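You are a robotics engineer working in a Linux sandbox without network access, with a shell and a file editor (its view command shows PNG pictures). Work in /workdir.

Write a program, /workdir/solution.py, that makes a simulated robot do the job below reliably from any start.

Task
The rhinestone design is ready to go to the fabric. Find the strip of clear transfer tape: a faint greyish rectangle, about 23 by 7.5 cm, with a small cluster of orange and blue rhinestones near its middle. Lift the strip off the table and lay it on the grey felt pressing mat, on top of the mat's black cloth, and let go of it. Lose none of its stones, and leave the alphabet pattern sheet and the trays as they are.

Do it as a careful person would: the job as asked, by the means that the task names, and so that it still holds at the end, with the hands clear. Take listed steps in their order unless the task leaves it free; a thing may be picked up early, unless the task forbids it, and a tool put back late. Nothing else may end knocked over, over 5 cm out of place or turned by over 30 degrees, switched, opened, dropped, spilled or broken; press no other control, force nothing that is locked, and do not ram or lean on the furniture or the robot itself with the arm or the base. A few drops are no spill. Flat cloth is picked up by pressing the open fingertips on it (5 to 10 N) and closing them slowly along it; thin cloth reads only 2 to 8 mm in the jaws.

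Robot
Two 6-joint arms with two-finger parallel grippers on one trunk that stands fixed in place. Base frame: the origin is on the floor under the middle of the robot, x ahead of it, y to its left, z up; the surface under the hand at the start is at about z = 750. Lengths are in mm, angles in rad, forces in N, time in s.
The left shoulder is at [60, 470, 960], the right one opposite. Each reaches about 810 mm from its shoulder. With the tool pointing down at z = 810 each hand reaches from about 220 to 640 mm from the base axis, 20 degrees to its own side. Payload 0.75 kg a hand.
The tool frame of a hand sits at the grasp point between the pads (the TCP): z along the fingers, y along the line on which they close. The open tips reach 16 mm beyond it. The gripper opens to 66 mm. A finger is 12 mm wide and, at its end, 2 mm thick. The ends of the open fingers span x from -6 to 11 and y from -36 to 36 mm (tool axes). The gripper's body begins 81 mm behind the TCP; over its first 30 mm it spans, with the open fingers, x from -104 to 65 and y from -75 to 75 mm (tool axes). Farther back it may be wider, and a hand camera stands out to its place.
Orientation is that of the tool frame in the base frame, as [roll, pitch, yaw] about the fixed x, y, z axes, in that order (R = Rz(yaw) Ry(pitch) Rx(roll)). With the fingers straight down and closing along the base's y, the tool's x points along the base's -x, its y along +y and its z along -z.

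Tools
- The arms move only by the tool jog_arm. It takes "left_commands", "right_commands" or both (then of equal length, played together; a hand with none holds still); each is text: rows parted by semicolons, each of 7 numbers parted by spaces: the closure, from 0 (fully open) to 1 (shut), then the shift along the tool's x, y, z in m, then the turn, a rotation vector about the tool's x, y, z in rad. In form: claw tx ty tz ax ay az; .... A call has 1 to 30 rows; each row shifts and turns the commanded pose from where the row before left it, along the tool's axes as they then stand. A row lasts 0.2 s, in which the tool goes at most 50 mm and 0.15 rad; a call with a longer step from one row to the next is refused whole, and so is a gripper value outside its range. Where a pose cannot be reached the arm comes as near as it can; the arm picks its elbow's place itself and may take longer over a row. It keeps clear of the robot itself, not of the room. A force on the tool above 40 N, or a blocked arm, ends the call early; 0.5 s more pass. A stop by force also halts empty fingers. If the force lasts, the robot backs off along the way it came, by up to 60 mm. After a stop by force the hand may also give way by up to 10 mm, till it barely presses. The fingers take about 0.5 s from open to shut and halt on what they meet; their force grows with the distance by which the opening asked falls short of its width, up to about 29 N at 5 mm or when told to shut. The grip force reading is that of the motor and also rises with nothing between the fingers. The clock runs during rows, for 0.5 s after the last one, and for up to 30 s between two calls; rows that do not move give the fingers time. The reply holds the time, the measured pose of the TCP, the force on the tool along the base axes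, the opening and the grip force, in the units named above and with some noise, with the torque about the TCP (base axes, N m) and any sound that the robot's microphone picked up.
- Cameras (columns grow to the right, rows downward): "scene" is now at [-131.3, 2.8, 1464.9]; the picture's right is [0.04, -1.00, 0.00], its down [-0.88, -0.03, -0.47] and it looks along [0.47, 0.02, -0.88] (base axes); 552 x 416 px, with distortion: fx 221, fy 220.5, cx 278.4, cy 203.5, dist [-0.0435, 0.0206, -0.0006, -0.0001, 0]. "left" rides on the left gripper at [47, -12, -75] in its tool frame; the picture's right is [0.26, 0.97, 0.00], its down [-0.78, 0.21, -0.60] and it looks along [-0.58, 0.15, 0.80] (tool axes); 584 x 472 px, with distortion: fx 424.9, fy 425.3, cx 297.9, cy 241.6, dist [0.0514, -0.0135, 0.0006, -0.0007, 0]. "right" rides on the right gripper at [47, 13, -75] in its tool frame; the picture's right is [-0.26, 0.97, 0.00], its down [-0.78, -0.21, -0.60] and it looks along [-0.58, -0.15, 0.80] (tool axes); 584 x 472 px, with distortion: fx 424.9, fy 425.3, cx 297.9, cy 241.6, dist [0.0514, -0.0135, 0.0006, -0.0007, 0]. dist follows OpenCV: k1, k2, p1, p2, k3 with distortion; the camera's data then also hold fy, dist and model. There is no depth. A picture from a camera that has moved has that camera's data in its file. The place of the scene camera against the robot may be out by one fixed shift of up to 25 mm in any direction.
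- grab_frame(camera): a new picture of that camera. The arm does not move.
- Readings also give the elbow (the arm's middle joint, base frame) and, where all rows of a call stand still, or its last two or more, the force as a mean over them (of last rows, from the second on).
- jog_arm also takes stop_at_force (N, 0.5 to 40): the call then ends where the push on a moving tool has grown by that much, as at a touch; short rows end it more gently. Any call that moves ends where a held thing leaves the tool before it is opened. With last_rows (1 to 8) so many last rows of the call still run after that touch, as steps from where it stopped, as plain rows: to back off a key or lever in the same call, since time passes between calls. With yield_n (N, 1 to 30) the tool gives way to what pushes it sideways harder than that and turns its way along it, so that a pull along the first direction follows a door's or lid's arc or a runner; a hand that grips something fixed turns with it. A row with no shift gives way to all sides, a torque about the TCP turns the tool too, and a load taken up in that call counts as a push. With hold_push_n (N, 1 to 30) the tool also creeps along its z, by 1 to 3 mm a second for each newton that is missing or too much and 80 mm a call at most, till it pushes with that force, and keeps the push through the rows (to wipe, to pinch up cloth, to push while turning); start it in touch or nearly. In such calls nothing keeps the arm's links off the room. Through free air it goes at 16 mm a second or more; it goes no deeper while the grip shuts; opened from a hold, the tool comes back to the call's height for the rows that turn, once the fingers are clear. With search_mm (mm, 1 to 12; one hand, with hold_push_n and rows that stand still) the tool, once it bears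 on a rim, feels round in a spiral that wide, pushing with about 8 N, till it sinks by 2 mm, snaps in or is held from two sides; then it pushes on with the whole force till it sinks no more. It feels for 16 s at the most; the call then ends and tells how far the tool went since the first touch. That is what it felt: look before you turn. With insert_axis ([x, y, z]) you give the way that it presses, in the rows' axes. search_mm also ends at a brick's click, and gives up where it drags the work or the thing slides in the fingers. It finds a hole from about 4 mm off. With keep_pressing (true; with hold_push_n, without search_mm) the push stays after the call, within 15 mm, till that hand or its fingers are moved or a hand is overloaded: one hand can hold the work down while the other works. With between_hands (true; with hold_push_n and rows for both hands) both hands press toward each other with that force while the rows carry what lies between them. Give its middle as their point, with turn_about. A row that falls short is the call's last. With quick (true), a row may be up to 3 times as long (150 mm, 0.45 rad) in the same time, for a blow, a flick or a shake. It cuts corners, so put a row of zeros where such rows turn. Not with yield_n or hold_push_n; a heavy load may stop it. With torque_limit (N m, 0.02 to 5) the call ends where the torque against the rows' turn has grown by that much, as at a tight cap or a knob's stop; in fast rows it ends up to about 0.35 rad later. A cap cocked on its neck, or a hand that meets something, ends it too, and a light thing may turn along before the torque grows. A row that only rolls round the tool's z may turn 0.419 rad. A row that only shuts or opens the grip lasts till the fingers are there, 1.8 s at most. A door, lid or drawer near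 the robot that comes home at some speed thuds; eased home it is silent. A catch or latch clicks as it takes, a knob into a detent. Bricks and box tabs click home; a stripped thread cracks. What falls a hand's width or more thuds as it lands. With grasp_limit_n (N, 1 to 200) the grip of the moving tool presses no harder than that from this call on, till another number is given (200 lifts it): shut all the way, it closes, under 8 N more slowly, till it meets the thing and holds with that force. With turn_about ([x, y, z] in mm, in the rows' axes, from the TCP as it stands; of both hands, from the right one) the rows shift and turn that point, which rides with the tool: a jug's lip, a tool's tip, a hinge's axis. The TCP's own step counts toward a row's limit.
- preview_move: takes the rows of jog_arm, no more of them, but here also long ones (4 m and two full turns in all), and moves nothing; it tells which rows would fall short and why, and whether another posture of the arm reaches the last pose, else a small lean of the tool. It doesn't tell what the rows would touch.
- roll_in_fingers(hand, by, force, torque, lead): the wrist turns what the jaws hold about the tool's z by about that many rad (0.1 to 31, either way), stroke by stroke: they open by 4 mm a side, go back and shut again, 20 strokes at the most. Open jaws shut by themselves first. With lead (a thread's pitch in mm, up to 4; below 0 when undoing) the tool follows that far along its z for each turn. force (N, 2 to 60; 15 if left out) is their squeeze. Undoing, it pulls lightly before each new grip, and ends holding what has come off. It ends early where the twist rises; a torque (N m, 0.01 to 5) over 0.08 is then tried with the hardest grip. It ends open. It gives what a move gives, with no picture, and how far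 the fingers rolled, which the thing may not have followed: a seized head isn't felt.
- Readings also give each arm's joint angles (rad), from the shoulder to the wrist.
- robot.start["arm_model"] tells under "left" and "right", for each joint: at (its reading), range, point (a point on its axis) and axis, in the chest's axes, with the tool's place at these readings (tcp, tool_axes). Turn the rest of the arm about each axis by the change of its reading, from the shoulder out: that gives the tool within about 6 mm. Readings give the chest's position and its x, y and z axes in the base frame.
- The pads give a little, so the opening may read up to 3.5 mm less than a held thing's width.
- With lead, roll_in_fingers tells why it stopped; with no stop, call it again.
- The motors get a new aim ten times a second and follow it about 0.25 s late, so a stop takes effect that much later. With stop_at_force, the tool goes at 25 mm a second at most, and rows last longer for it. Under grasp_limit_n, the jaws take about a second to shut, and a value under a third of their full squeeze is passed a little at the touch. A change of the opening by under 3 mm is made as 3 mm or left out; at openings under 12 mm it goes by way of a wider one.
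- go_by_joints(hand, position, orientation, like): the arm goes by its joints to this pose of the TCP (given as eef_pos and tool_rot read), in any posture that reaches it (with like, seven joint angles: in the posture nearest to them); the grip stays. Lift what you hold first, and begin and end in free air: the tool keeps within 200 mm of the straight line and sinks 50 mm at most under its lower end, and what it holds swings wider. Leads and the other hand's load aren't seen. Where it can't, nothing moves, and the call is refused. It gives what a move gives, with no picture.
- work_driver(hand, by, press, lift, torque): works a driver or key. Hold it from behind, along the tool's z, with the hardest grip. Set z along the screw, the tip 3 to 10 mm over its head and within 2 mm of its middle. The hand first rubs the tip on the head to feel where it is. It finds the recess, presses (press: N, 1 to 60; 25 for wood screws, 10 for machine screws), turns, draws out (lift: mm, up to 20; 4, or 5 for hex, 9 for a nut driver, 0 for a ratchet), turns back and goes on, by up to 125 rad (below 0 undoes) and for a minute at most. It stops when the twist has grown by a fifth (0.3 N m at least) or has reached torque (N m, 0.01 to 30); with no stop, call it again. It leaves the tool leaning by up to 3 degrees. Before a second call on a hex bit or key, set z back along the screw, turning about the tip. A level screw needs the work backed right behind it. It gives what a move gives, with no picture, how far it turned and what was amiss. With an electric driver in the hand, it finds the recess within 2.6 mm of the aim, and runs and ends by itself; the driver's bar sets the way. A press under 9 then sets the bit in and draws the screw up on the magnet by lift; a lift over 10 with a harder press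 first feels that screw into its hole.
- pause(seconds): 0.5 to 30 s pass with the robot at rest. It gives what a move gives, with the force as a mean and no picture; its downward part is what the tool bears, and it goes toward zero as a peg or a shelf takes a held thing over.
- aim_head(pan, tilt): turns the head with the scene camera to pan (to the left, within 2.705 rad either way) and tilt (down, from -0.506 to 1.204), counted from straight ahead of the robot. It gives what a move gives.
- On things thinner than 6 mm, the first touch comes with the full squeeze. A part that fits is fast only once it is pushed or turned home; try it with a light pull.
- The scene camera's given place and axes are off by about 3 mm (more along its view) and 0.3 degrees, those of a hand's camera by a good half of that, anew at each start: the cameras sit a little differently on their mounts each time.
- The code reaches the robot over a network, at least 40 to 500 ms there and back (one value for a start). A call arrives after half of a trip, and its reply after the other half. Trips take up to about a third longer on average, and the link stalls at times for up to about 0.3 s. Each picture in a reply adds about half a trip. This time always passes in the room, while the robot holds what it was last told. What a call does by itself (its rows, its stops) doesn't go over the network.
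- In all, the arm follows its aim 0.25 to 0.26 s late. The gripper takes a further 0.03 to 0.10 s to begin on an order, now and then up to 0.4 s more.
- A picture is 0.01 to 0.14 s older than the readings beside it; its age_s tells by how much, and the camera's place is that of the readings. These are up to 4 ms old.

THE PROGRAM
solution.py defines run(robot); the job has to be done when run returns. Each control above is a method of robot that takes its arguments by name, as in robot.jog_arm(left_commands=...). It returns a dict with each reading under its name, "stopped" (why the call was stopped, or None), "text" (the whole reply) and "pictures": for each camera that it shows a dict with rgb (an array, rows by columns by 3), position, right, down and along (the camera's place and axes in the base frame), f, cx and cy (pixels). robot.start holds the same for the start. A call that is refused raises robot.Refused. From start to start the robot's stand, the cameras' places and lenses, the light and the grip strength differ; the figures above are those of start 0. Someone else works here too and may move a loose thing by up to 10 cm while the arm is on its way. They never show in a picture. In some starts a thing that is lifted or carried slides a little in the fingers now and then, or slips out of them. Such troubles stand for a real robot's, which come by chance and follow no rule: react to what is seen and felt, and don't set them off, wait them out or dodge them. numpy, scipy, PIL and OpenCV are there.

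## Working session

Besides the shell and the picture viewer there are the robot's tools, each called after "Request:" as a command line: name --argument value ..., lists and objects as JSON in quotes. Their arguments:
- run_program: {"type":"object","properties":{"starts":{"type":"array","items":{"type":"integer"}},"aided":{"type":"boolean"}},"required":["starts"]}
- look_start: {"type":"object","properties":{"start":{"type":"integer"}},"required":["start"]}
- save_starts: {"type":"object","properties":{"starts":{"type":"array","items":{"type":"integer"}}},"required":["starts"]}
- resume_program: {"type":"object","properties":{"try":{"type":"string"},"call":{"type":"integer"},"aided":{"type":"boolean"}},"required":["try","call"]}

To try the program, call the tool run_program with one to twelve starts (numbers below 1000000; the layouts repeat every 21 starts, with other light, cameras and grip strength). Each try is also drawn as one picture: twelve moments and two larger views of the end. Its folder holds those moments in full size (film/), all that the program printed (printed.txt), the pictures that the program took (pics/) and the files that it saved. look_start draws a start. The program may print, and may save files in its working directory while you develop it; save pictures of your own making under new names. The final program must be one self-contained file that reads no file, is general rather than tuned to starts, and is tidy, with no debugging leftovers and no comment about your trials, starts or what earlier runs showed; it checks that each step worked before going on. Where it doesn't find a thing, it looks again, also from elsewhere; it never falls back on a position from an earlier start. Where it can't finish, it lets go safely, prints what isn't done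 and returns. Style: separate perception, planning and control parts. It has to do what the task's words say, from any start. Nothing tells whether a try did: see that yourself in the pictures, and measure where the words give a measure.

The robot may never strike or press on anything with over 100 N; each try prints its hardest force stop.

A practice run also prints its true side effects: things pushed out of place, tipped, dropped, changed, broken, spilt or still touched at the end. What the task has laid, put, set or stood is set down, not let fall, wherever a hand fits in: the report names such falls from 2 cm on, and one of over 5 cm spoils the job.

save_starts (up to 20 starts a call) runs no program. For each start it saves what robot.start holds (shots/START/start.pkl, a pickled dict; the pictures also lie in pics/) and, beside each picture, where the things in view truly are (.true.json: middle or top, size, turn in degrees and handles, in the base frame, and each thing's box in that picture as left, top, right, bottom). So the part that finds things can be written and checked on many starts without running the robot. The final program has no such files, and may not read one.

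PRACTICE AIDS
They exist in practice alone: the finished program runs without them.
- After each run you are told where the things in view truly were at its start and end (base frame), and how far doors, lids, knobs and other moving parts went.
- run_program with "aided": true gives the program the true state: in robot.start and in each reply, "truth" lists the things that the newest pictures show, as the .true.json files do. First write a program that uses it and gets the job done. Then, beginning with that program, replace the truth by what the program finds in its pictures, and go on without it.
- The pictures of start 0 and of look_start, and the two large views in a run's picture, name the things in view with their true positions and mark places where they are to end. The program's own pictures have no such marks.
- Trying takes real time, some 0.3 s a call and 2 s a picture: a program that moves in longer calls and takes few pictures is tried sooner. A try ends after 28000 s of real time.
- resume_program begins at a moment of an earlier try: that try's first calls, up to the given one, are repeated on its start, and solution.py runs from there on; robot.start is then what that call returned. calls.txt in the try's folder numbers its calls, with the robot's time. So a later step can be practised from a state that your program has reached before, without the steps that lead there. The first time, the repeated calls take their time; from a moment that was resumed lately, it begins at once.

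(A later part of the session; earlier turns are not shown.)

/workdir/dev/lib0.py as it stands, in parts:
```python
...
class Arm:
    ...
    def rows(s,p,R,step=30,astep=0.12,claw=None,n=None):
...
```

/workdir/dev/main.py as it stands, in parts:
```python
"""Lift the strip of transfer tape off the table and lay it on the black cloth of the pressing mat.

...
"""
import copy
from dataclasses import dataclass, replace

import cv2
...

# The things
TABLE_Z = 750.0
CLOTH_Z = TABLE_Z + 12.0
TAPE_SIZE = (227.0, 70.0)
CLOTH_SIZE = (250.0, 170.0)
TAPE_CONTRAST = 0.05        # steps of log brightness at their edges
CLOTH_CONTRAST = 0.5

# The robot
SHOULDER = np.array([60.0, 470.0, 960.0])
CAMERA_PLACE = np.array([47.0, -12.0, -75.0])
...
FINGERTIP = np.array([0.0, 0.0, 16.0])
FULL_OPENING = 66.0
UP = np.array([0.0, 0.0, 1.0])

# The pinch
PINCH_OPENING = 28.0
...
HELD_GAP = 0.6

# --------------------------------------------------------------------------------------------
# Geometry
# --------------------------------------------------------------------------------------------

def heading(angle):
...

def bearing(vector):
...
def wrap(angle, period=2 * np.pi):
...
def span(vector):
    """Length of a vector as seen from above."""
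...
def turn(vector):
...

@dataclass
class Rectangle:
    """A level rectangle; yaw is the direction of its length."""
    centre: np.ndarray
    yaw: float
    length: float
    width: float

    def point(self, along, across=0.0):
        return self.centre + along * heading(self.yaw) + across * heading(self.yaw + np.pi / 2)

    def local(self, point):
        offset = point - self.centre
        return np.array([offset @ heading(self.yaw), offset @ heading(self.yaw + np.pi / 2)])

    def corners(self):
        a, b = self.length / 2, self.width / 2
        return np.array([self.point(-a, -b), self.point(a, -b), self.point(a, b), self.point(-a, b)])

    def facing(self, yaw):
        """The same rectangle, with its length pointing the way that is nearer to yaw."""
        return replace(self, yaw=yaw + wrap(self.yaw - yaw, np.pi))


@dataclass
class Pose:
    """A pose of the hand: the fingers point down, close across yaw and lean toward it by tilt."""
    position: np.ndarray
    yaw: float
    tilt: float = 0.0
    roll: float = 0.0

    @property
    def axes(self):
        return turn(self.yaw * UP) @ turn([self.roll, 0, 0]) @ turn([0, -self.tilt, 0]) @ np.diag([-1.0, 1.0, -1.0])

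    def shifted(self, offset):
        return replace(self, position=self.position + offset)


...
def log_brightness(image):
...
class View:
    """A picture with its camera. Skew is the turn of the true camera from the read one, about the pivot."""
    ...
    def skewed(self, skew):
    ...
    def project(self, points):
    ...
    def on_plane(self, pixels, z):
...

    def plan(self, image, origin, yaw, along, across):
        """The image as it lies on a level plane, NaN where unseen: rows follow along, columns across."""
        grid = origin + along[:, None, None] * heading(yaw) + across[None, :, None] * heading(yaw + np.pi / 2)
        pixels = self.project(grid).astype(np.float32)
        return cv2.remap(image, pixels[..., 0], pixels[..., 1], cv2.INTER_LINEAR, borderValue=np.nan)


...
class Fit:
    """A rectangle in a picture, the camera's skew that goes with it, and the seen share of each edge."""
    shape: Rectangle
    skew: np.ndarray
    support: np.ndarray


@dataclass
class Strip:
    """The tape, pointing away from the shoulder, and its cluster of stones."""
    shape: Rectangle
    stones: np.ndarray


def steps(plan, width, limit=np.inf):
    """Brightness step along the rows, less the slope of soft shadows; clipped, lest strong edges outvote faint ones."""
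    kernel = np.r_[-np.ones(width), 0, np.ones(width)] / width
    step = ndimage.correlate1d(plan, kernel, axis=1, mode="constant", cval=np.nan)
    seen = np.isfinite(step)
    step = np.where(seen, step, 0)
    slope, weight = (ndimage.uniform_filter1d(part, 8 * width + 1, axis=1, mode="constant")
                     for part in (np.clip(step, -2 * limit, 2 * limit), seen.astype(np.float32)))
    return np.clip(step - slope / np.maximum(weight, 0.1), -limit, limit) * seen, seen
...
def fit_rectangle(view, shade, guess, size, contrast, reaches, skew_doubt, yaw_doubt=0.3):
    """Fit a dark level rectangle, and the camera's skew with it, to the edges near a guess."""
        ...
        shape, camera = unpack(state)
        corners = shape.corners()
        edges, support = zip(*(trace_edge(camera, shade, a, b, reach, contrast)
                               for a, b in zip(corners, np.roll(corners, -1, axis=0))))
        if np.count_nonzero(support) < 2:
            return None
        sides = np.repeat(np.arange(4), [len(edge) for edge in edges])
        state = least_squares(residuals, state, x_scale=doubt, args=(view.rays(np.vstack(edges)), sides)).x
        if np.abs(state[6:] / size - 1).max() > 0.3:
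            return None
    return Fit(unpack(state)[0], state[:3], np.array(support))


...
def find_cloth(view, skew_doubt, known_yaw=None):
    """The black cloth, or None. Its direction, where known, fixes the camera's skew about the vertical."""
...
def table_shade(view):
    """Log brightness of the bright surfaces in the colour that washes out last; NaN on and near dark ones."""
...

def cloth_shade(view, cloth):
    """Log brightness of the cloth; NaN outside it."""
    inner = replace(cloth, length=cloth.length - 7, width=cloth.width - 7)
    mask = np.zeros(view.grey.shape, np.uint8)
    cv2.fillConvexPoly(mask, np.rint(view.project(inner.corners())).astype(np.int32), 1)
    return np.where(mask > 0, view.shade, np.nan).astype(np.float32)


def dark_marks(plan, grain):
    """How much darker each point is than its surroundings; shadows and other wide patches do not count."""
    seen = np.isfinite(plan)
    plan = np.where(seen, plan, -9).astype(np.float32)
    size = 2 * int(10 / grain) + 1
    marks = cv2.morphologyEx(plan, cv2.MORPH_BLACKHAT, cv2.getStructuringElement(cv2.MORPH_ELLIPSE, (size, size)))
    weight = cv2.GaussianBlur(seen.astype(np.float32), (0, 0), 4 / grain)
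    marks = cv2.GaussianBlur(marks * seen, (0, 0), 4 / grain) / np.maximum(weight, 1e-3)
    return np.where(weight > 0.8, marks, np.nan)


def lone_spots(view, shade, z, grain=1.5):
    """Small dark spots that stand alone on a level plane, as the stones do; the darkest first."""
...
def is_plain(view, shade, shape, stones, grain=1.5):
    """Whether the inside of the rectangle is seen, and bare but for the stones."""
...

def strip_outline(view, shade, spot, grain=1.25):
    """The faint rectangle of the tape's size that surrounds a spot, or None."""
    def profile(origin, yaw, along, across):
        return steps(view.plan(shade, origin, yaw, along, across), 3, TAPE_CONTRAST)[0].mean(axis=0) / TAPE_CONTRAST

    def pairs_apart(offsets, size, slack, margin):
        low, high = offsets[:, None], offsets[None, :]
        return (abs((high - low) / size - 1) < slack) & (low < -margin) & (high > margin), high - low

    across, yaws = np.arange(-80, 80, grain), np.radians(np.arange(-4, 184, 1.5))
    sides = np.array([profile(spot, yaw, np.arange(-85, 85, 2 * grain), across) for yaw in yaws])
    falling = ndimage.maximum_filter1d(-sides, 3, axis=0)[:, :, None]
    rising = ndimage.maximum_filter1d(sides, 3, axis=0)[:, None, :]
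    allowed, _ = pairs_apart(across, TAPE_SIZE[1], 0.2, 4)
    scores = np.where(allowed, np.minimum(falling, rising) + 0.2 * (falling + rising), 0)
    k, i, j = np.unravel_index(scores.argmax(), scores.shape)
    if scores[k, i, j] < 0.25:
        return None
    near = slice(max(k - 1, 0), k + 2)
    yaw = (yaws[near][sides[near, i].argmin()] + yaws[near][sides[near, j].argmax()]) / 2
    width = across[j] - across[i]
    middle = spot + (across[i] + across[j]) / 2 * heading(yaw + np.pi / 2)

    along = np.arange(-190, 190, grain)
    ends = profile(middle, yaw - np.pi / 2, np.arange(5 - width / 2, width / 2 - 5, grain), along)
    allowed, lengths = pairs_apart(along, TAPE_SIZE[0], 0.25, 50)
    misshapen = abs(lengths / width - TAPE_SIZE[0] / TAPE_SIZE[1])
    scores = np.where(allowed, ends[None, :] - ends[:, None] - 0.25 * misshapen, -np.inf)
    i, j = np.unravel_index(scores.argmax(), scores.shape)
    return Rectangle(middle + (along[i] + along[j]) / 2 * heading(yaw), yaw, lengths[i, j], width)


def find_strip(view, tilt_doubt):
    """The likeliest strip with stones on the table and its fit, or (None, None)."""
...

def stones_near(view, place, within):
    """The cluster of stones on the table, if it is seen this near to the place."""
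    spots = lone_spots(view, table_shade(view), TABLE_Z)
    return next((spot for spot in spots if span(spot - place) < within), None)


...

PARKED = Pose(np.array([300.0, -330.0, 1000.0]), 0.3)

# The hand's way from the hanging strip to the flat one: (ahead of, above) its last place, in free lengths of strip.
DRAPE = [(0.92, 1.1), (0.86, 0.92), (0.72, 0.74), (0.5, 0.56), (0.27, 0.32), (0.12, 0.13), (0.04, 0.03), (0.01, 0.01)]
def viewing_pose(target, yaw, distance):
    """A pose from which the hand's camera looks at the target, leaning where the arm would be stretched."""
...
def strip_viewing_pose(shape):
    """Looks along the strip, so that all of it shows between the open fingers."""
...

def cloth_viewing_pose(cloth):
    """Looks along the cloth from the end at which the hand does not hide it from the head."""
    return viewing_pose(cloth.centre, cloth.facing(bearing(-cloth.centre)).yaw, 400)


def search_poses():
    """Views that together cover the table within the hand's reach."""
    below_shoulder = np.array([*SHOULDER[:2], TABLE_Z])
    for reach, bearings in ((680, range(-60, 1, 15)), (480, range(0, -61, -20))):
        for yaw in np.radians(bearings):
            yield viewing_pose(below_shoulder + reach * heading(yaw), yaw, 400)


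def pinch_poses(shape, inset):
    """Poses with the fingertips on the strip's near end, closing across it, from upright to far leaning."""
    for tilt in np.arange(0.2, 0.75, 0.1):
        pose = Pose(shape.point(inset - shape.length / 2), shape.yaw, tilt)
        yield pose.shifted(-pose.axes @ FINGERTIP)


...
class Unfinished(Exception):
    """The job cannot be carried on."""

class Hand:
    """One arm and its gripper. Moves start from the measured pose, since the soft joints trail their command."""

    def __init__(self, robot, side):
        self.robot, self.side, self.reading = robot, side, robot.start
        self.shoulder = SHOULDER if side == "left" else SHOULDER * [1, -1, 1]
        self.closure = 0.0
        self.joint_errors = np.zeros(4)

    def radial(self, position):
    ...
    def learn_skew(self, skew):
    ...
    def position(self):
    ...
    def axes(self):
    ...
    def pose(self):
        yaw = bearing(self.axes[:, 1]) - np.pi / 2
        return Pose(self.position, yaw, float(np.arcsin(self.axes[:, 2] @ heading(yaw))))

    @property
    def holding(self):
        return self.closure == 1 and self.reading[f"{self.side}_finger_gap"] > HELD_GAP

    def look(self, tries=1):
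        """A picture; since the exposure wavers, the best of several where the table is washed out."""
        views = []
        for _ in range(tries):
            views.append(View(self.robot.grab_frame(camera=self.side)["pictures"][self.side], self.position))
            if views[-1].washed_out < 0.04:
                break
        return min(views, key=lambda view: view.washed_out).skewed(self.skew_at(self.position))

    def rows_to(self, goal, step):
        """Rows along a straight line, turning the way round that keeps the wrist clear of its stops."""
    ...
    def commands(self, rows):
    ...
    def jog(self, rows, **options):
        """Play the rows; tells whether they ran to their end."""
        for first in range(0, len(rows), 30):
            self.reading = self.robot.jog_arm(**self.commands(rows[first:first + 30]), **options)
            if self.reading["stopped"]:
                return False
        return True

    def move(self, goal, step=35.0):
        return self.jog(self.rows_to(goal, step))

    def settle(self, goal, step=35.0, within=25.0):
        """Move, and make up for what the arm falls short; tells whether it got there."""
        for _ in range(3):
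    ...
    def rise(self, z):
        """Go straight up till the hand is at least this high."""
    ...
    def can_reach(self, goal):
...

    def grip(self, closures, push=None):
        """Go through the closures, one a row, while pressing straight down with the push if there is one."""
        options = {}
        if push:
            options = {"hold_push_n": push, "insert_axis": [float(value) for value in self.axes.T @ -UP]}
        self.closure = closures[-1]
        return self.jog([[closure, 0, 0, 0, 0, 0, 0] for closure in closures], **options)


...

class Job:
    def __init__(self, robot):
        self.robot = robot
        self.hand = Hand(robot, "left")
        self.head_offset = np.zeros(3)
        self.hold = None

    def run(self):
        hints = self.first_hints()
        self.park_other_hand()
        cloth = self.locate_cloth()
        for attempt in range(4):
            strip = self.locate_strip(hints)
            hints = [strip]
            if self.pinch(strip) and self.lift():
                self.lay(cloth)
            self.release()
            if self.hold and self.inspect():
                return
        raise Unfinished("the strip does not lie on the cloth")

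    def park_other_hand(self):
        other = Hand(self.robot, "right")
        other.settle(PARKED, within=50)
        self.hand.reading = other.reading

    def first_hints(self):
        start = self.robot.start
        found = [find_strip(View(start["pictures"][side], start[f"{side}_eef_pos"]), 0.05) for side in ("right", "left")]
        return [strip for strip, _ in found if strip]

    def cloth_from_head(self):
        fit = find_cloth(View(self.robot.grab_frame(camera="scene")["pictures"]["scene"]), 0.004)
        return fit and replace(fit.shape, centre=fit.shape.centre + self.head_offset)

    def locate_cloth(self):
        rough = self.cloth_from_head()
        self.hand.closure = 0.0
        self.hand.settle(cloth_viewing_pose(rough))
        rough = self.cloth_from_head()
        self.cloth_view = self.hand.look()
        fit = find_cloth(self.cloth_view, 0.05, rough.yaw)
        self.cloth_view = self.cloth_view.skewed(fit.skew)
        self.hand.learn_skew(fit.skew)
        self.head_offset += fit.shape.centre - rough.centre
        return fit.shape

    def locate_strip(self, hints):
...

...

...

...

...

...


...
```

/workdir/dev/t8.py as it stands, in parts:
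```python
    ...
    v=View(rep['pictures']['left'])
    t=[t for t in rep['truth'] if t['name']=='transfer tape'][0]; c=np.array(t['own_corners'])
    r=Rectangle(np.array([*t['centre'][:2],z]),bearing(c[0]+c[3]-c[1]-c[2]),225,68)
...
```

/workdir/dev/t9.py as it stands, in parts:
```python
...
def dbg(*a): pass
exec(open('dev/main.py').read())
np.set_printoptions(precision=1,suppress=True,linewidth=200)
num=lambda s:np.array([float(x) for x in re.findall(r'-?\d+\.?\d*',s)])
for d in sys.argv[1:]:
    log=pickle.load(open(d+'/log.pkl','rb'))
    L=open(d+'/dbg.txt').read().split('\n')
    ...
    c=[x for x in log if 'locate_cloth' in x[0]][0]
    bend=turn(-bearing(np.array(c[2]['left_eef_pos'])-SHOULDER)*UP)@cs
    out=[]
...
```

View /workdir/v.png

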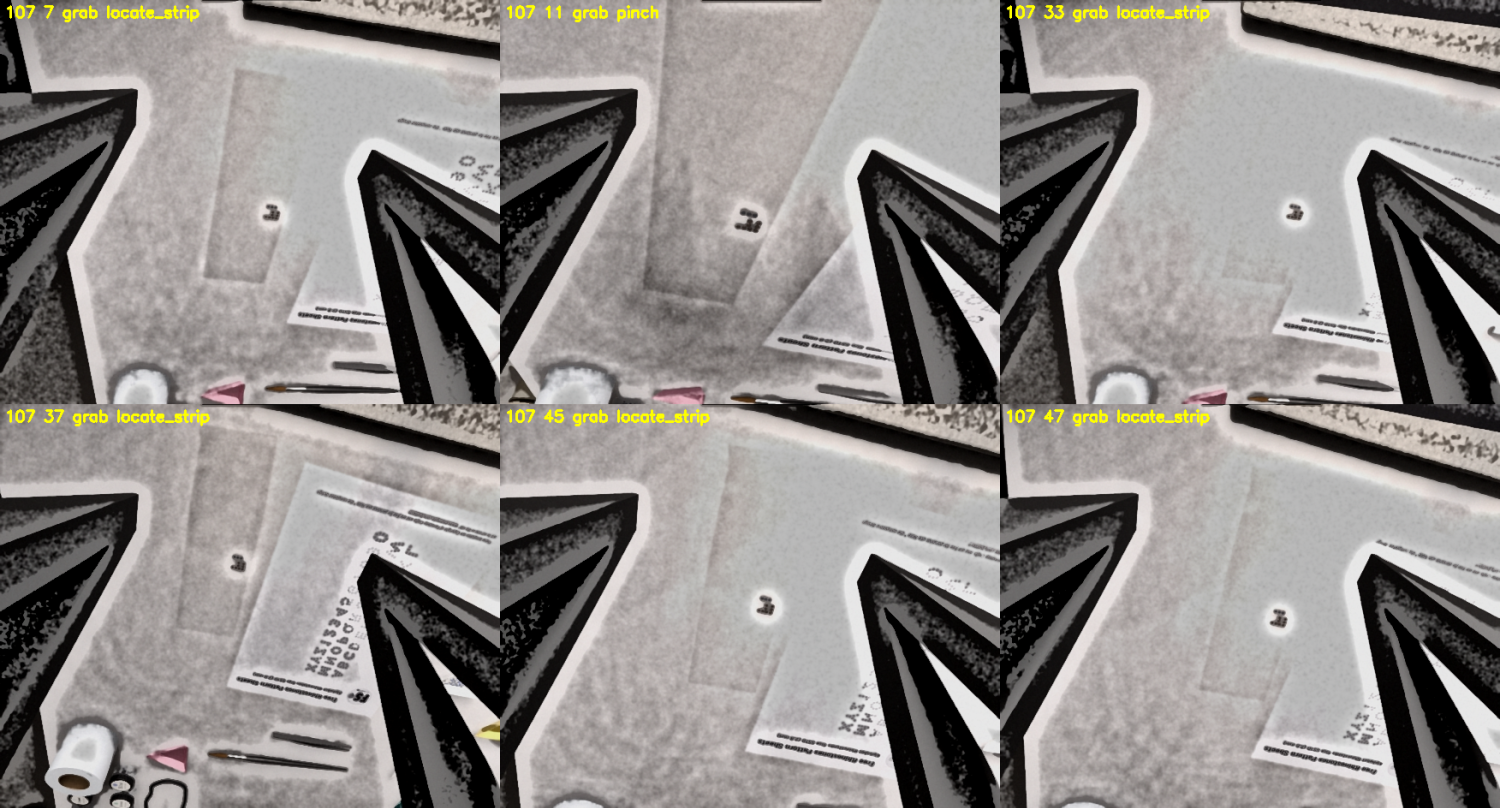

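```bash
cd /workdir && cp dev/main.py dev/main_v2.py && python3 - <<'EOF'
s=open('dev/main.py').read()
def sub(a,b):
    global s
    assert s.count(a)==1,(s.count(a),a)
    s=s.replace(a,b)
def between(a,b,new):
    global s
    i=s.index(a); j=s.index(b,i) if b else len(s)
    s=s[:i]+new+s[j:]

between('# The things','# The robot','''# The things
TABLE_Z = 750.0
CLOTH_Z = TABLE_Z + 12.0
TAPE_SIZE = (227.0, 70.0)
CLOTH_SIZE = (250.0, 170.0)
MAT_BORDER = 35.0           # the felt shows at most this far around the cloth
TAPE_CONTRAST = 0.05        # steps of log brightness at their edges
CLOTH_CONTRAST = 0.5

''')
between('# The pinch','\n\n# ------','''# The work
PINCH_OPENING = 26.0
PINCH_INSET = 20.0          # from the strip's end
PINCH_FORCE = 8.0
FOLD_GAPS = (0.8, 3.0)      # what the fingers read on a fold of the tape alone
OVERHANG_LIMIT = 12.0
ATTEMPTS = 8
''')
sub('''    def local(self, point):
        offset = point - self.centre
        return np.array([offset @ heading(self.yaw), offset @ heading(self.yaw + np.pi / 2)])
''','''    def local(self, points):
        return (points - self.centre) @ np.column_stack([heading(self.yaw), heading(self.yaw + np.pi / 2)])

    def beyond(self, points):
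        """How far the points lie outside; below zero they are within."""
        return (abs(self.local(points)) - [self.length / 2, self.width / 2]).max(axis=-1)
''')
sub('''    """A pose of the hand: the fingers point down, close across yaw and lean toward it by tilt."""''',
'''    """A pose of the hand: the fingers point down, close across yaw, lean toward it by tilt and about it by roll."""''')
sub('''    def plan(self, image, origin''','''    def mask(self, shape, margin):
        """The pixels that show a level rectangle and a margin around it."""
        pixels = np.indices(self.grey.shape)[::-1].reshape(2, -1).T
        return shape.beyond(self.on_plane(pixels, shape.centre[2])).reshape(self.grey.shape) < margin

    def plan(self, image, origin''')
sub('''    skew: np.ndarray
    support: np.ndarray


@dataclass
class Strip:
    """The tape, pointing away from the shoulder, and its cluster of stones."""
    shape: Rectangle
    stones: np.ndarray
''','''    skew: np.ndarray
    support: np.ndarray

    @property
    def clear(self):
        return self.support.sum() > 2.2


@dataclass
class Strip:
    """The tape, pointing away from the end at which it is taken, and its cluster of stones."""
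    shape: Rectangle
    stones: np.ndarray

    def placed(self, stones, yaw):
        """The same strip with its stones at another place."""
        turned = replace(self.shape, centre=stones, yaw=yaw)
        return Strip(replace(turned, centre=turned.point(*-self.shape.local(self.stones))), stones)
''')
between('def cloth_shade','def dark_marks','')
between('def strip_outline','    across, yaws = np.arange(-80','''def edge_profile(view, shade, origin, yaw, along, across):
    """How much the brightness rises at each offset across a band, in steps of the tape's edge."""
    return steps(view.plan(shade, origin, yaw, along, across), 3, TAPE_CONTRAST)[0].mean(axis=0) / TAPE_CONTRAST


def pair_score(falling, rising):
    return np.minimum(falling, rising) + 0.2 * (falling + rising)


def strip_outline(view, shade, spot, grain=1.25):
    """The faint rectangle of the tape's size that surrounds a spot, or None."""
    def pairs_apart(offsets, size, slack, margin):
        low, high = offsets[:, None], offsets[None, :]
        return (abs((high - low) / size - 1) < slack) & (low < -margin) & (high > margin), high - low

''')
sub('sides = np.array([profile(spot, yaw,','sides = np.array([edge_profile(view, shade, spot, yaw,')
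sub('ends = profile(middle,','ends = edge_profile(view, shade, middle,')
sub('''    allowed, _ = pairs_apart(across, TAPE_SIZE[1], 0.2, 4)
    scores = np.where(allowed, np.minimum(falling, rising) + 0.2 * (falling + rising), 0)
''','''    allowed, widths = pairs_apart(across, TAPE_SIZE[1], 0.2, 4)
    scores = allowed * pair_score(falling, rising) * (1 - 10 * (widths / TAPE_SIZE[1] - 1) ** 2)
''')
sub("if np.abs(state[6:] / size - 1).max() > 0.3:","if np.abs(state[6:] / size - 1).max() > 0.18:")
between('def stones_near','# ------','''def follow_strip(view, shade, spots, known, grain=1.25):
    """A known strip with its stones at one of the spots, turned the way in which its long edges show, or None.

    Where no edges show, a spot near the known place is taken to be the stones of the strip, unturned.
    """
    along, across = np.arange(-60, 90, 2 * grain), np.arange(-75, 75, grain)
    yaws = np.radians(np.arange(0, 360, 1.5))
    gap = round(known.shape.width / grain)
    in_place = abs((across[:-gap] + across[gap:]) / 2 + known.shape.local(known.stones)[1]) < 6
    near = [spot for spot in spots if span(spot - known.stones) < 30]
    strip, best = known.placed(near[0], known.shape.yaw) if near else None, 0.45
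    for spot in spots:
        sides = np.array([edge_profile(view, shade, spot, yaw, along, across) for yaw in yaws])
        falling, rising = (ndimage.maximum_filter1d(sign * sides, 3, axis=1) for sign in (-1, 1))
        scores = pair_score(falling[:, :-gap], rising[:, gap:])[:, in_place].max(axis=1)
        if scores.max() > best:
            strip, best = known.placed(spot, yaws[scores.argmax()]), scores.max()
    return strip


def shade_beside_mat(view, cloth):
    return np.where(view.mask(cloth, MAT_BORDER), np.nan, table_shade(view))


def strip_on_table(view, known, cloth):
    """A known strip whose stones lie on the table, or None."""
    spots = lone_spots(view, shade_beside_mat(view, cloth), TABLE_Z)[:6]
    return follow_strip(view, table_shade(view), spots, known)


def strip_on_cloth(view, known, cloth):
    """A known strip whose stones, told by their orange, lie on the cloth, or None."""
    colours, on_cloth = log_brightness(view.rgb), view.mask(cloth, -3.5)
    spots = lone_spots(view, np.where(on_cloth, colours[..., 2] - colours[..., 0], np.nan), CLOTH_Z)[:2]
    return follow_strip(view, np.where(on_cloth, view.shade, table_shade(view)), spots, known)


def strip_from_close(view, known, cloth, tilt_doubt):
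    """The strip and the camera's skew as they show from close by, or (None, None) when it is no longer there."""
    spots = lone_spots(view, shade_beside_mat(view, cloth), TABLE_Z)
    stones = next((spot for spot in spots if span(spot - known.stones) < 16), None)
    if stones is None:
        return None, None
    strip = known.placed(stones, known.shape.yaw)
    fit = fit_rectangle(view, table_shade(view), strip.shape, TAPE_SIZE, TAPE_CONTRAST, (9, 4, 3),
                        [tilt_doubt, tilt_doubt, 0.001])
    if fit is None or fit.support[:3:2].min() < 0.5 or fit.support[3] < 0.5:
        return strip, view.skew
    return Strip(fit.shape, view.skewed(fit.skew).on_plane(view.project(stones[None]), TABLE_Z)[0]), fit.skew


''')
sub('''PARKED = Pose(np.array([300.0, -330.0, 1000.0]), 0.3)
''','''PARKED = Pose(np.array([300.0, -330.0, 1000.0]), 0.3)
ASIDE = Pose(np.array([330.0, 600.0, 1050.0]), 0.4)
''')
between('def cloth_viewing_pose','def search_poses','')
between('def pinch_poses','@dataclass\nclass Hold','''def pinch_pose(shape, cloth, tilt, roll):
    """The pose with the fingertips on the strip's end, closing across it."""
    tips = shape.point(PINCH_INSET - shape.length / 2)
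    tips[2] = surface_z(tips, cloth)
    pose = Pose(tips, shape.yaw, tilt, roll)
    return pose.shifted(-pose.axes @ FINGERTIP)


def hover_pose(pinch):
    """Back along the fingers from the pinch, where the camera sees the whole strip."""
    return pinch.shifted(-55 * pinch.axes[:, 2] - 12 * heading(pinch.yaw))


def roll_correction(before, after):
    """A strip that slid sideways instead of folding was pressed by one finger only: raise that one."""
    end = PINCH_INSET - before.length / 2
    slide = before.local(after.facing(before.yaw).point(end))[1]
    return -0.016 * np.sign(slide) if 5 < abs(slide) < PINCH_OPENING else 0.0


''')
sub('def pinch_pose(shape','''def surface_z(point, cloth):
    return CLOTH_Z if cloth.beyond(point) < MAT_BORDER else TABLE_Z


def pinch_pose(shape''')
between('@dataclass\nclass Hold','# ------','''@dataclass
class Hold:
    """The strip as it lay, the hand as it stood when it took hold, and its height over what it pressed on."""
    strip: Strip
    pose: Pose
    height: float

    @property
    def free_length(self):
        return self.strip.shape.length / 2 - self.strip.shape.local(self.pose.position)[0]

    def laid(self, centre, yaw):
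        """The strip, lying flat with its middle at the centre."""
        shape = replace(self.strip.shape, centre=centre, yaw=yaw)
        return Strip(shape, shape.point(*self.strip.shape.local(self.strip.stones)))

    def drape(self, goal):
        """Poses that set the hanging end down at the goal's far end and lay the rest back from there."""
        shape = self.strip.shape
        last = Pose(goal.point(*shape.local(self.pose.position)) + self.height * UP,
                    self.pose.yaw + goal.yaw - shape.yaw, self.pose.tilt)
        return [last.shifted(self.free_length * (ahead * heading(goal.yaw) + above * UP)) for ahead, above in DRAPE]


''')
sub('''class Hand:
''','''class Slipped(Exception):
    """The strip has left the fingers."""


class Hand:
''')
sub('''        self.closure = 0.0
        self.joint_errors''','''        self.closure = 0.0
        self.laden = False
        self.joint_errors''')
sub('''        return Pose(self.position, yaw, float(np.arcsin(self.axes[:, 2] @ heading(yaw))))

    @property
    def holding(self):
        return self.closure == 1 and self.reading[f"{self.side}_finger_gap"] > HELD_GAP
''','''        return Pose(self.position, yaw, np.arcsin(self.axes[:, 2] @ heading(yaw)), np.arcsin(self.axes[2, 1]))

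    @property
    def gap(self):
        return self.reading[f"{self.side}_finger_gap"]
''')
sub('''        """Play the rows; tells whether they ran to their end."""
        for first in range(0, len(rows), 30):
            self.reading = self.robot.jog_arm(**self.commands(rows[first:first + 30]), **options)
            if self.reading["stopped"]:
                return False
        return True

    def move(self, goal, step=35.0):
        return self.jog(self.rows_to(goal, step))
''','''        for first in range(0, len(rows), 30):
            self.reading = self.robot.jog_arm(**self.commands(rows[first:first + 30]), **options)
            if self.laden and self.gap < FOLD_GAPS[0]:
                self.laden = False
                raise Slipped
            if self.reading["stopped"]:
                return

    def move(self, goal, step=35.0):
        self.jog(self.rows_to(goal, step))
''')
between('    def grip(self','# ------','''    def press(self, push, roll):
        """Press the fingertips straight down, and trim the hand's roll so that both bear alike."""
        still = [self.closure, 0, 0, 0, 0, 0, 0]
        options = {"hold_push_n": push, "insert_axis": [float(value) for value in self.axes.T @ -UP]}
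        self.jog([still] * 10, **options)
        for _ in range(3):
            error = roll - self.pose.roll
            if abs(error) > 0.004:
                self.jog([[*still[:4], *(self.axes.T @ heading(self.pose.yaw) * error)], still], **options)

    def set_fingers(self, openings):
        """Go through the openings, one a row, where the hand stands."""
        self.closure = closure_for(openings[-1])
        self.jog([[closure_for(opening), 0, 0, 0, 0, 0, 0] for opening in openings])


def closure_for(opening):
    return 1 - opening / FULL_OPENING


''')
between('class Job:',None,'''class Job:
    def __init__(self, robot):
        self.robot = robot
        self.hand = Hand(robot, "left")
        self.head_offset = np.zeros(3)      # from what the head sees to what the hand sees
        self.roll = 0.0
        self.cloth = None
        self.strip = None                   # as last seen, or as it ought to lie
        self.hold = None

    def run(self):
        places = self.glance()
        self.park_other_hand()
        self.locate_cloth()
        self.locate_strip(places)
        for _ in range(ATTEMPTS):
            before = self.strip.shape
            touched = self.set_fingers_on_strip()
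            taken = touched and self.pinch()
            if taken:
                self.transfer()
            self.let_go()
            if self.hold and self.inspect_cloth():
                if self.cloth.beyond(self.strip.shape.corners()).max() < OVERHANG_LIMIT:
                    return
            else:
                self.locate_strip([self.strip.shape, before])
            if touched and not taken:
                self.roll += roll_correction(before, self.strip.shape)
        raise Unfinished("it could not be taken up and laid within the cloth")

    # Looking

    def glance(self):
        """Where the hands' first pictures show the strip."""
        start, places = self.robot.start, []
        for side in ("left", "right"):
            strip, fit = find_strip(View(start["pictures"][side], start[f"{side}_eef_pos"]), 0.05)
            if strip:
                places.insert(0, strip.shape)
                self.strip = strip if fit.clear else self.strip
        return places

    def cloth_from_head(self):
        """The cloth, pointing toward the robot, or None."""
        fit = find_cloth(View(self.robot.grab_frame(camera="scene")["pictures"]["scene"]), 0.004)
        return fit and replace(fit.shape.facing(bearing(-fit.shape.centre)), centre=fit.shape.centre + self.head_offset)

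    def spot_cloth(self):
        """Where the head does not see the cloth at once, the hand goes aside and the head looks round."""
        cloth = self.cloth_from_head()
        if cloth is None:
            self.hand.settle(ASIDE, within=50)
        for pan in (0.3, 0.8, -0.3):
            if cloth is None:
                self.robot.aim_head(pan=pan, tilt=1.0)
                cloth = self.cloth_from_head()
        if cloth is None:
            raise Unfinished("the black cloth was not found")
        return cloth

    def locate_cloth(self):
        """Measure the cloth with the hand's camera, and that camera's skew by it; gives the view."""
        self.hand.closure = 0.0
        for distance in (400, 450, 360):
            rough = self.spot_cloth()
            self.hand.settle(viewing_pose(rough.centre, rough.yaw, distance))
            rough = self.cloth_from_head() or rough
            view = self.hand.look()
            fit = find_cloth(view, 0.05, rough.yaw)
            if fit:
                self.hand.learn_skew(fit.skew)
                self.head_offset += fit.shape.centre - rough.centre
                self.cloth = fit.shape
                return view.skewed(fit.skew)
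        raise Unfinished("the black cloth could not be seen from the hand")

    def recognise(self, view):
        """The strip in a view of the table, or None, and whether it is beyond doubt."""
        strip, fit = (None, None) if self.hold else find_strip(view, 0.004)
        if strip and fit.clear:
            return strip, True
        followed = self.strip and strip_on_table(view, self.strip, self.cloth)
        return followed or strip, bool(followed)

    def locate_strip(self, places):
        """Look at the likely places, then all over the table, till the strip is seen well along its length."""
        self.hand.closure = 0.0
        for pose in [*map(strip_viewing_pose, places), *search_poses()]:
            for _ in range(3):
                self.hand.settle(pose)
                strip, sure = self.recognise(self.hand.look(tries=10))
                if strip is None:
                    break
                better = strip_viewing_pose(strip.shape)
                if sure:
                    self.strip = strip
                    if span(better.position - pose.position) < 45:
                        return
                pose = better
        raise Unfinished("it was not found on the table")

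    def inspect_cloth(self):
        """Tells whether the strip's stones are seen on the cloth, and notes how it lies."""
        view = self.locate_cloth()
        strip = strip_on_cloth(view, self.strip, self.cloth)
        self.strip = strip or self.strip
        return strip is not None

    # Handling

    def park_other_hand(self):
        other = Hand(self.robot, "right")
        other.settle(PARKED, within=50)
        self.hand.reading = other.reading

    def plan_pinch(self):
        """The most upright pinch that the arm reaches with room to press."""
        for tilt in np.arange(0.2, 0.75, 0.1):
            pose = pinch_pose(self.strip.shape, self.cloth, tilt, self.roll)
            if self.hand.can_reach(pose.shifted(-30 * UP)):
                return pose
        raise Unfinished("it lies out of reach")

    def set_fingers_on_strip(self):
        """Press the open fingertips on the strip's end; tells whether the strip was still there."""
        hand, pose = self.hand, self.plan_pinch()
        hand.move(hover_pose(pose).shifted(40 * UP), 25)
        if not hand.settle(hover_pose(pose), 15):
            return False
        if surface_z(self.strip.stones, self.cloth) == TABLE_Z:
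            flat = self.hold is None and self.roll == 0
            strip, skew = strip_from_close(hand.look(tries=6), self.strip, self.cloth, 0.01 if flat else 0.001)
            if strip is None:
                return False
            hand.learn_skew(skew)
            self.strip, pose = strip, pinch_pose(strip.shape, self.cloth, pose.tilt, self.roll)
        hand.closure = closure_for(PINCH_OPENING)
        hand.move(pose.shifted(25 * UP), 8)
        hand.move(pose.shifted(12 * UP), 5)
        hand.press(PINCH_FORCE, self.roll)
        return True

    def pinch(self):
        """Close the pressing fingers slowly; tells whether they hold a fold of the tape and nothing else."""
        hand = self.hand
        hand.set_fingers(np.linspace(PINCH_OPENING, 0, 7)[1:])
        hand.laden = FOLD_GAPS[0] < hand.gap < FOLD_GAPS[1]
        if hand.laden:
            self.hold = Hold(self.strip, hand.pose, hand.position[2] - surface_z(hand.position, self.cloth))
        return hand.laden

    def transfer(self):
        """Lift the strip till it hangs free and drape it on the cloth; notes where it ought to lie then."""
        hand, hold = self.hand, self.hold
        try:
            for height in (30, hold.free_length):
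                hand.rise(hold.pose.position[2] + height)
            self.carry_to_cloth()
            self.drape(self.cloth)
            self.strip = hold.laid(self.cloth.centre, self.cloth.yaw)
        except Slipped:
            if hand.position[2] > hold.pose.position[2] + hold.free_length / 2:
                self.strip = hold.laid(np.array([*hand.position[:2], TABLE_Z]), hand.pose.yaw)

    def carry_to_cloth(self):
        """Bring the hanging strip over the cloth, and follow the cloth if it has been moved."""
        for _ in range(3):
            self.hand.settle(self.hold.drape(self.cloth)[0], 25)
            seen = self.cloth_from_head()
            if seen is None or np.abs(seen.facing(self.cloth.yaw).corners() - self.cloth.corners()).max() < 6:
                return
            self.cloth = seen

    def drape(self, goal):
        for pose in self.hold.drape(goal)[1:]:
            self.hand.move(pose, 12)

    def let_go(self):
        """Open the fingers if anything is between them, and lift them clear."""
        self.hand.laden = False
        if FOLD_GAPS[0] < self.hand.gap < PINCH_OPENING / 2:
            self.hand.set_fingers([10, 20, 30, 30])
        self.hand.rise(CLOTH_Z + 100)

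    def give_up(self):
        """Lay the strip back where it lay if it is still held, and clear the hand."""
        with suppress(Slipped, self.robot.Refused):
            if self.hand.laden:
                self.hand.settle(self.hold.drape(self.hold.strip.shape)[0], 25)
                self.drape(self.hold.strip.shape)
        with suppress(self.robot.Refused):
            self.let_go()


def run(robot):
    job = Job(robot)
    try:
        job.run()
        print("The strip lies on the black cloth.")
    except (Unfinished, robot.Refused) as reason:
        job.give_up()
        print(f"Not done: the strip of tape is not laid on the black cloth ({reason}).")
''')
sub('import copy\n','import copy\nfrom contextlib import suppress\n')
open('dev/main.py','w').write(s)
EOF
python3 -m pyflakes dev/main.py 2>/dev/null; python3 -c "exec(open('/workdir/dev/main.py').read())"; cat > dev/t10.py <<'EOF'
# tracker check on logged pictures
import pickle,sys,re,glob
src=open('dev/main.py').read().replace("        if scores.max() > best:","        SC.append((spot,scores,yaws))\n        if scores.max() > best:")
exec(src); SC=[]
np.set_printoptions(precision=1,suppress=True,linewidth=200)
num=lambda s:np.array([float(x) for x in re.findall(r'-?\d+\.?\d*',s)])
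def truth(rep,name):
    t=[t for t in rep['truth'] if t['name']==name]
    if not t: return None
    c=np.array(t[0]['own_corners']); return Rectangle(np.array([*c.mean(0)[:2],750.]),bearing(c[0]+c[3]-c[1]-c[2]),225.5,68.3)
for d in sys.argv[1:]:
    log=pickle.load(open(d+'/log.pkl','rb'))
    cl=[x for x in log if 'locate_cloth' in x[0] and 'left' in x[1]['pictures']]
    if len(cl)<2: continue
    tag,rep,last=cl[-1]; p=np.array(last['left_eef_pos'])
    v=View(rep['pictures']['left'],p); fit=find_cloth(v,0.05,np.radians(-130)); 
    if not fit: print(d,'no cloth'); continue
    v=v.skewed(fit.skew); cloth=fit.shape
    bend=turn(-bearing(p-SHOULDER)*UP)@fit.skew
    for tag,rep,last in [x for x in log if 'left' in x[1]['pictures'] and int(x[0].split()[0])>=int(tag.split()[0])]:
        tr=truth(rep,'transfer tape')
        if tr is None: continue
        p=np.array(last['left_eef_pos']); w=View(rep['pictures']['left'],p).skewed(turn(bearing(p-SHOULDER)*UP)@bend)
        known=Strip(tr,tr.point(16,22)).placed(np.array([900.,900,750]),0.)
        for f in ([strip_on_cloth,strip_on_table] if 'cloth' in tag else [strip_on_table]):
            SC.clear(); s=f(w,known,cloth); o=[]
            for spot,sc,yaws in SC:
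                ok=(abs(wrap(yaws-tr.yaw))<0.15)&(span(spot-tr.point(16,22))<30)
                o.append(f"{sc[ok].max() if ok.any() else 0:.2f}/{sc[~ok].max():.2f}")
            print(d[5:],tag[:12],f.__name__[9:],s and (tr.local(s.shape.centre).round(),round(np.degrees(wrap(s.shape.yaw-tr.yaw)))),' '.join(o))
EOF
python3 dev/t10.py runs/010_* runs/011_* runs/013_*
```

```text
011_start100 46 grab loca cloth (array([0., 2.]), -1) 0.83/0.32
011_start100 46 grab loca table None 
011_start101 59 grab loca cloth (array([-4.,  0.]), 0) 0.66/0.39
011_start101 59 grab loca table None 
011_start102 35 grab loca cloth (array([-3., -0.]), 0) 0.71/0.30
011_start102 35 grab loca table None 
011_start103 48 grab loca cloth (array([10.,  2.]), 0) 0.87/0.33
011_start103 48 grab loca table None 
011_start105 33 grab loca cloth (array([2., 1.]), -1) 0.90/0.26
011_start105 33 grab loca table None 
011_start106 35 grab loca cloth (array([-2., -0.]), -2) 0.67/0.26
011_start106 35 grab loca table None 
011_start108 34 grab loca cloth (array([ 4., -2.]), 0) 0.73/0.36
011_start108 34 grab loca table None 
011_start109 37 grab loca cloth (array([-1.,  1.]), 0) 0.73/0.27
011_start109 37 grab loca table (array([-120.,  157.]), 176) 0.00/0.50
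011_start110 33 grab loca cloth (array([-0.,  3.]), -3) 0.61/0.41
011_start110 33 grab loca table None 
011_start111 50 grab loca cloth (array([4., 5.]), 0) 0.84/0.24
011_start111 50 grab loca table None 
013_start200 23 grab loca cloth None 
013_start200 23 grab loca table None 
013_start200 25 grab _one table (array([-2.,  1.]), 1) 0.67/0.15 0.00/0.35
013_start200 27 grab _one table (array([-3.,  1.]), -1) 0.00/0.31 0.74/0.21
013_start201 24 grab loca cloth None 
013_start201 24 grab loca table None 
013_start201 26 grab _one table (array([-2., -4.]), -1) 0.78/0.18 0.00/0.34 0.00/0.37
013_start201 28 grab _one table (array([-1., -3.]), -1) 0.00/0.31 0.81/0.18
013_start202 25 grab loca cloth None 
013_start202 25 grab loca table None 0.00/0.28
013_start202 27 grab _one table (array([-4.,  3.]), -1) 0.00/0.38 0.68/0.48
013_start202 29 grab _one table (array([-4.,  3.]), -1) 0.00/0.32 0.70/0.57
013_start203 26 grab loca cloth None 
013_start203 26 grab loca table (array([-2.,  0.]), 1) 0.76/0.23
013_start203 28 grab _one table (array([144., 403.]), 139) 0.00/0.28 0.47/0.21 0.00/0.30 0.00/0.67 0.00/0.20 0.00/0.28
013_start203 30 grab _one table (array([-4.,  3.]), -4) 0.00/0.33 0.53/0.23 0.00/0.18 0.00/0.25
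013_start204 38 grab loca cloth None 
013_start204 38 grab loca table (array([ 3., -0.]), 2) 0.61/0.26
013_start204 40 grab _one table (array([-30., 523.]), 166) 0.00/0.20 0.00/0.50 0.00/0.26
013_start204 42 grab _one table (array([-2.,  2.]), -4) 0.00/0.36 0.50/0.22
013_start205 25 grab loca cloth None 
013_start205 25 grab loca table (array([-303.,  126.]), 178) 0.11/0.25 0.00/0.61
013_start205 27 grab _one table None 0.00/0.24 0.00/0.15 0.00/0.22
013_start205 29 grab _one table None 0.00/0.29 0.10/0.22
013_start207 28 grab loca cloth (array([-1.,  2.]), 0) 0.60/0.29
013_start207 28 grab loca table None 0.00/0.40
```

```bash
cd /workdir && python3 - <<'EOF'
s=open('dev/main.py').read()
def sub(a,b):
    global s
    assert s.count(a)==1,(s.count(a),a)
    s=s.replace(a,b)
def between(a,b,new):
    global s
    i=s.index(a); j=s.index(b,i) if b else len(s)
    s=s[:i]+new+s[j:]
between('def follow_strip','def strip_from_close','''def follow_strip(view, shade, spot, known, grain=1.25):
    """A known strip with its stones at the spot, turned the way in which its long edges show, or None.

    Where no edges show, a spot near the known place is taken for the stones of the unturned strip.
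    """
    along, across = np.arange(-60, 90, 2 * grain), np.arange(-75, 75, grain)
    yaws = np.radians(np.arange(0, 360, 1.5))
    sides = np.array([edge_profile(view, shade, spot, yaw, along, across) for yaw in yaws])
    falling, rising = (ndimage.maximum_filter1d(sign * sides, 3, axis=1) for sign in (-1, 1))
    gap = round(known.shape.width / grain)
    in_place = abs((across[:-gap] + across[gap:]) / 2 + known.shape.local(known.stones)[1]) < 6
    scores = pair_score(falling[:, :-gap], rising[:, gap:])[:, in_place].max(axis=1)
    if scores.max() > 0.42:
        return known.placed(spot, yaws[scores.argmax()])
    return known.placed(spot, known.shape.yaw) if span(spot - known.stones) < 30 else None


def spots_beside_mat(view, cloth):
    return lone_spots(view, np.where(view.mask(cloth, MAT_BORDER), np.nan, table_shade(view)), TABLE_Z)


def strip_on_table(view, known, cloth):
    """A known strip whose stones lie on the table, or None. Its other half may be creased or lie on the mat."""
    shade = table_shade(view)
    for spot in spots_beside_mat(view, cloth)[:6]:
        strip = follow_strip(view, shade, spot, known)
        if strip and is_plain(view, shade, strip.free_part, spot):
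            return strip
    return None


def strip_on_cloth(view, known, cloth):
    """A known strip whose stones, told by their orange, lie on the cloth, or None."""
    colours, on_cloth = log_brightness(view.rgb), view.mask(cloth, -3.5)
    spots = lone_spots(view, np.where(on_cloth, colours[..., 2] - colours[..., 0], np.nan), CLOTH_Z)
    return follow_strip(view, np.where(on_cloth, view.shade, table_shade(view)), spots[0], known) if spots else None


''')
sub('''    spots = lone_spots(view, shade_beside_mat(view, cloth), TABLE_Z)
    stones = next((spot for spot in spots if span(spot - known.stones) < 16), None)
''','''    stones = next((spot for spot in spots_beside_mat(view, cloth) if span(spot - known.stones) < 16), None)
''')
sub('''    def placed(self, stones, yaw):''','''    @property
    def free_part(self):
        """The part that stays flat when the strip is pinched."""
        return replace(self.shape, centre=self.shape.point(self.shape.length / 4), length=self.shape.length / 2.5)

    def placed(self, stones, yaw):''')
open('dev/main.py','w').write(s)
t=open('dev/t10.py').read()
t=t.replace('''.replace("        if scores.max() > best:","        SC.append((spot,scores,yaws))\\n        if scores.max() > best:")''','''.replace("    if scores.max() > 0.42:","    SC.append((spot,scores,yaws))\\n    if scores.max() > 0.42:")''')
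open('dev/t10.py','w').write(t)
EOF
python3 dev/t10.py runs/011_start109 runs/013_* | grep table; cat dev/t6.py | head -30
```

```text
011_start109 37 grab loca table (array([-120.,  157.]), 176) 0.00/0.50
013_start200 23 grab loca table None 
013_start200 25 grab _one table (array([-2.,  1.]), 1) 0.67/0.15
013_start200 27 grab _one table (array([-3.,  1.]), -1) 0.00/0.31 0.74/0.21
013_start201 24 grab loca table None 
013_start201 26 grab _one table (array([-2., -4.]), -1) 0.78/0.18
013_start201 28 grab _one table (array([-1., -3.]), -1) 0.00/0.31 0.81/0.18
013_start202 25 grab loca table None 0.00/0.28
013_start202 27 grab _one table (array([-4.,  3.]), -1) 0.00/0.38 0.68/0.48
013_start202 29 grab _one table (array([-4.,  3.]), -1) 0.00/0.32 0.70/0.57
013_start203 26 grab loca table (array([-2.,  0.]), 1) 0.76/0.23
013_start203 28 grab _one table (array([-3.,  2.]), -2) 0.00/0.28 0.47/0.21
013_start203 30 grab _one table (array([-4.,  3.]), -4) 0.00/0.33 0.53/0.23
013_start204 38 grab loca table (array([ 3., -0.]), 2) 0.61/0.26
013_start204 40 grab _one table None 0.00/0.20 0.00/0.50 0.00/0.26
013_start204 42 grab _one table (array([-2.,  2.]), -4) 0.00/0.36 0.50/0.22
013_start205 25 grab loca table (array([-303.,  126.]), 178) 0.11/0.25 0.00/0.61
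013_start205 27 grab _one table None 0.00/0.24 0.00/0.15 0.00/0.22
013_start205 29 grab _one table None 0.00/0.29 0.10/0.22
013_start207 28 grab loca table None 0.00/0.40
exec(open('dev/main.py').read())
import pickle,json
from multiprocessing import Pool
np.set_printoptions(precision=1,suppress=True,linewidth=200)
def one(s):
    st=pickle.load(open(f'shots/{s}/start.pkl','rb'))
    c=np.array([x for x in json.load(open(f'shots/{s}/pics/000_scene.true.json'))['things'] if x['name']=='transfer tape'][0]['centre'])
    out=[]
    for side in ('right','left'):
        strip,fit=find_strip(View(st['pictures'][side],st[side+'_eef_pos']),0.05)
        if strip: out.append((span(strip.shape.centre-c)<30,s,side,fit.support,fit.shape.length,fit.shape.width))
    return out
res=sum(Pool(4).map(one,range(40)),[])
for ok in (True,False):
    r=sorted([x for x in res if x[0]==ok],key=lambda x:x[3].sum()*(1 if ok else -1))
    print(ok,len(r))
    for x in r[:10]: print('  ',x[1],x[2],x[3],'%.1f %.0f %.0f'%(x[3].sum(),x[4],x[5]))
```

```bash
cd /workdir && cat > dev/t11.py <<'EOF'
import pickle,sys
exec(open('dev/main.py').read())
ims=[]
for d,n in [('011_start109','37'),('013_start205','25'),('013_start205','29')]:
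    log=pickle.load(open(f'runs/{d}/log.pkl','rb'))
    tag,rep,last=[x for x in log if 'locate_cloth' in x[0] and 'left' in x[1]['pictures']][-1]; p=np.array(last['left_eef_pos'])
    v=View(rep['pictures']['left'],p); fit=find_cloth(v,0.05,np.radians(-130)); cloth=fit.shape
    bend=turn(-bearing(p-SHOULDER)*UP)@fit.skew
    tag,rep,last=[x for x in log if x[0].split()[0]==n][0]; p=np.array(last['left_eef_pos'])
    w=View(rep['pictures']['left'],p).skewed(turn(bearing(p-SHOULDER)*UP)@bend)
    tr=Rectangle(np.array([900.,900,750]),0,225.5,68.3); known=Strip(tr,tr.point(16,22))
    s=strip_on_table(w,known,cloth); im=np.ascontiguousarray(w.rgb[...,::-1]).copy()
    for sp in spots_beside_mat(w,cloth): cv2.circle(im,tuple(w.project(sp[None])[0].astype(int).tolist()),12,(0,0,255),1)
    if s: cv2.polylines(im,[w.project(s.shape.corners()).astype(np.int32)],True,(0,255,0),1)
    ims.append(im)
cv2.imwrite('v.png',np.hstack(ims))
EOF
python3 dev/t11.py; python3 dev/t6.py
```

```text
True 39
   24 right [0.5 0.  0.8 1. ] 2.2 227 69
   37 right [0.4 0.  0.8 1. ] 2.2 227 69
   0 right [0.5 0.  0.8 1. ] 2.3 226 68
   9 right [0.5 0.  0.8 1. ] 2.3 227 68
   35 right [0.4 0.  0.9 1. ] 2.3 227 69
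   7 right [0.6 0.  0.8 1. ] 2.4 227 68
   22 right [0.6 0.  0.8 1. ] 2.4 227 69
   1 right [0.6 0.  0.8 1. ] 2.4 226 69
   11 right [0.6 0.  0.8 1. ] 2.4 227 69
   32 right [0.6 0.  0.8 1. ] 2.4 227 68
False 0
```

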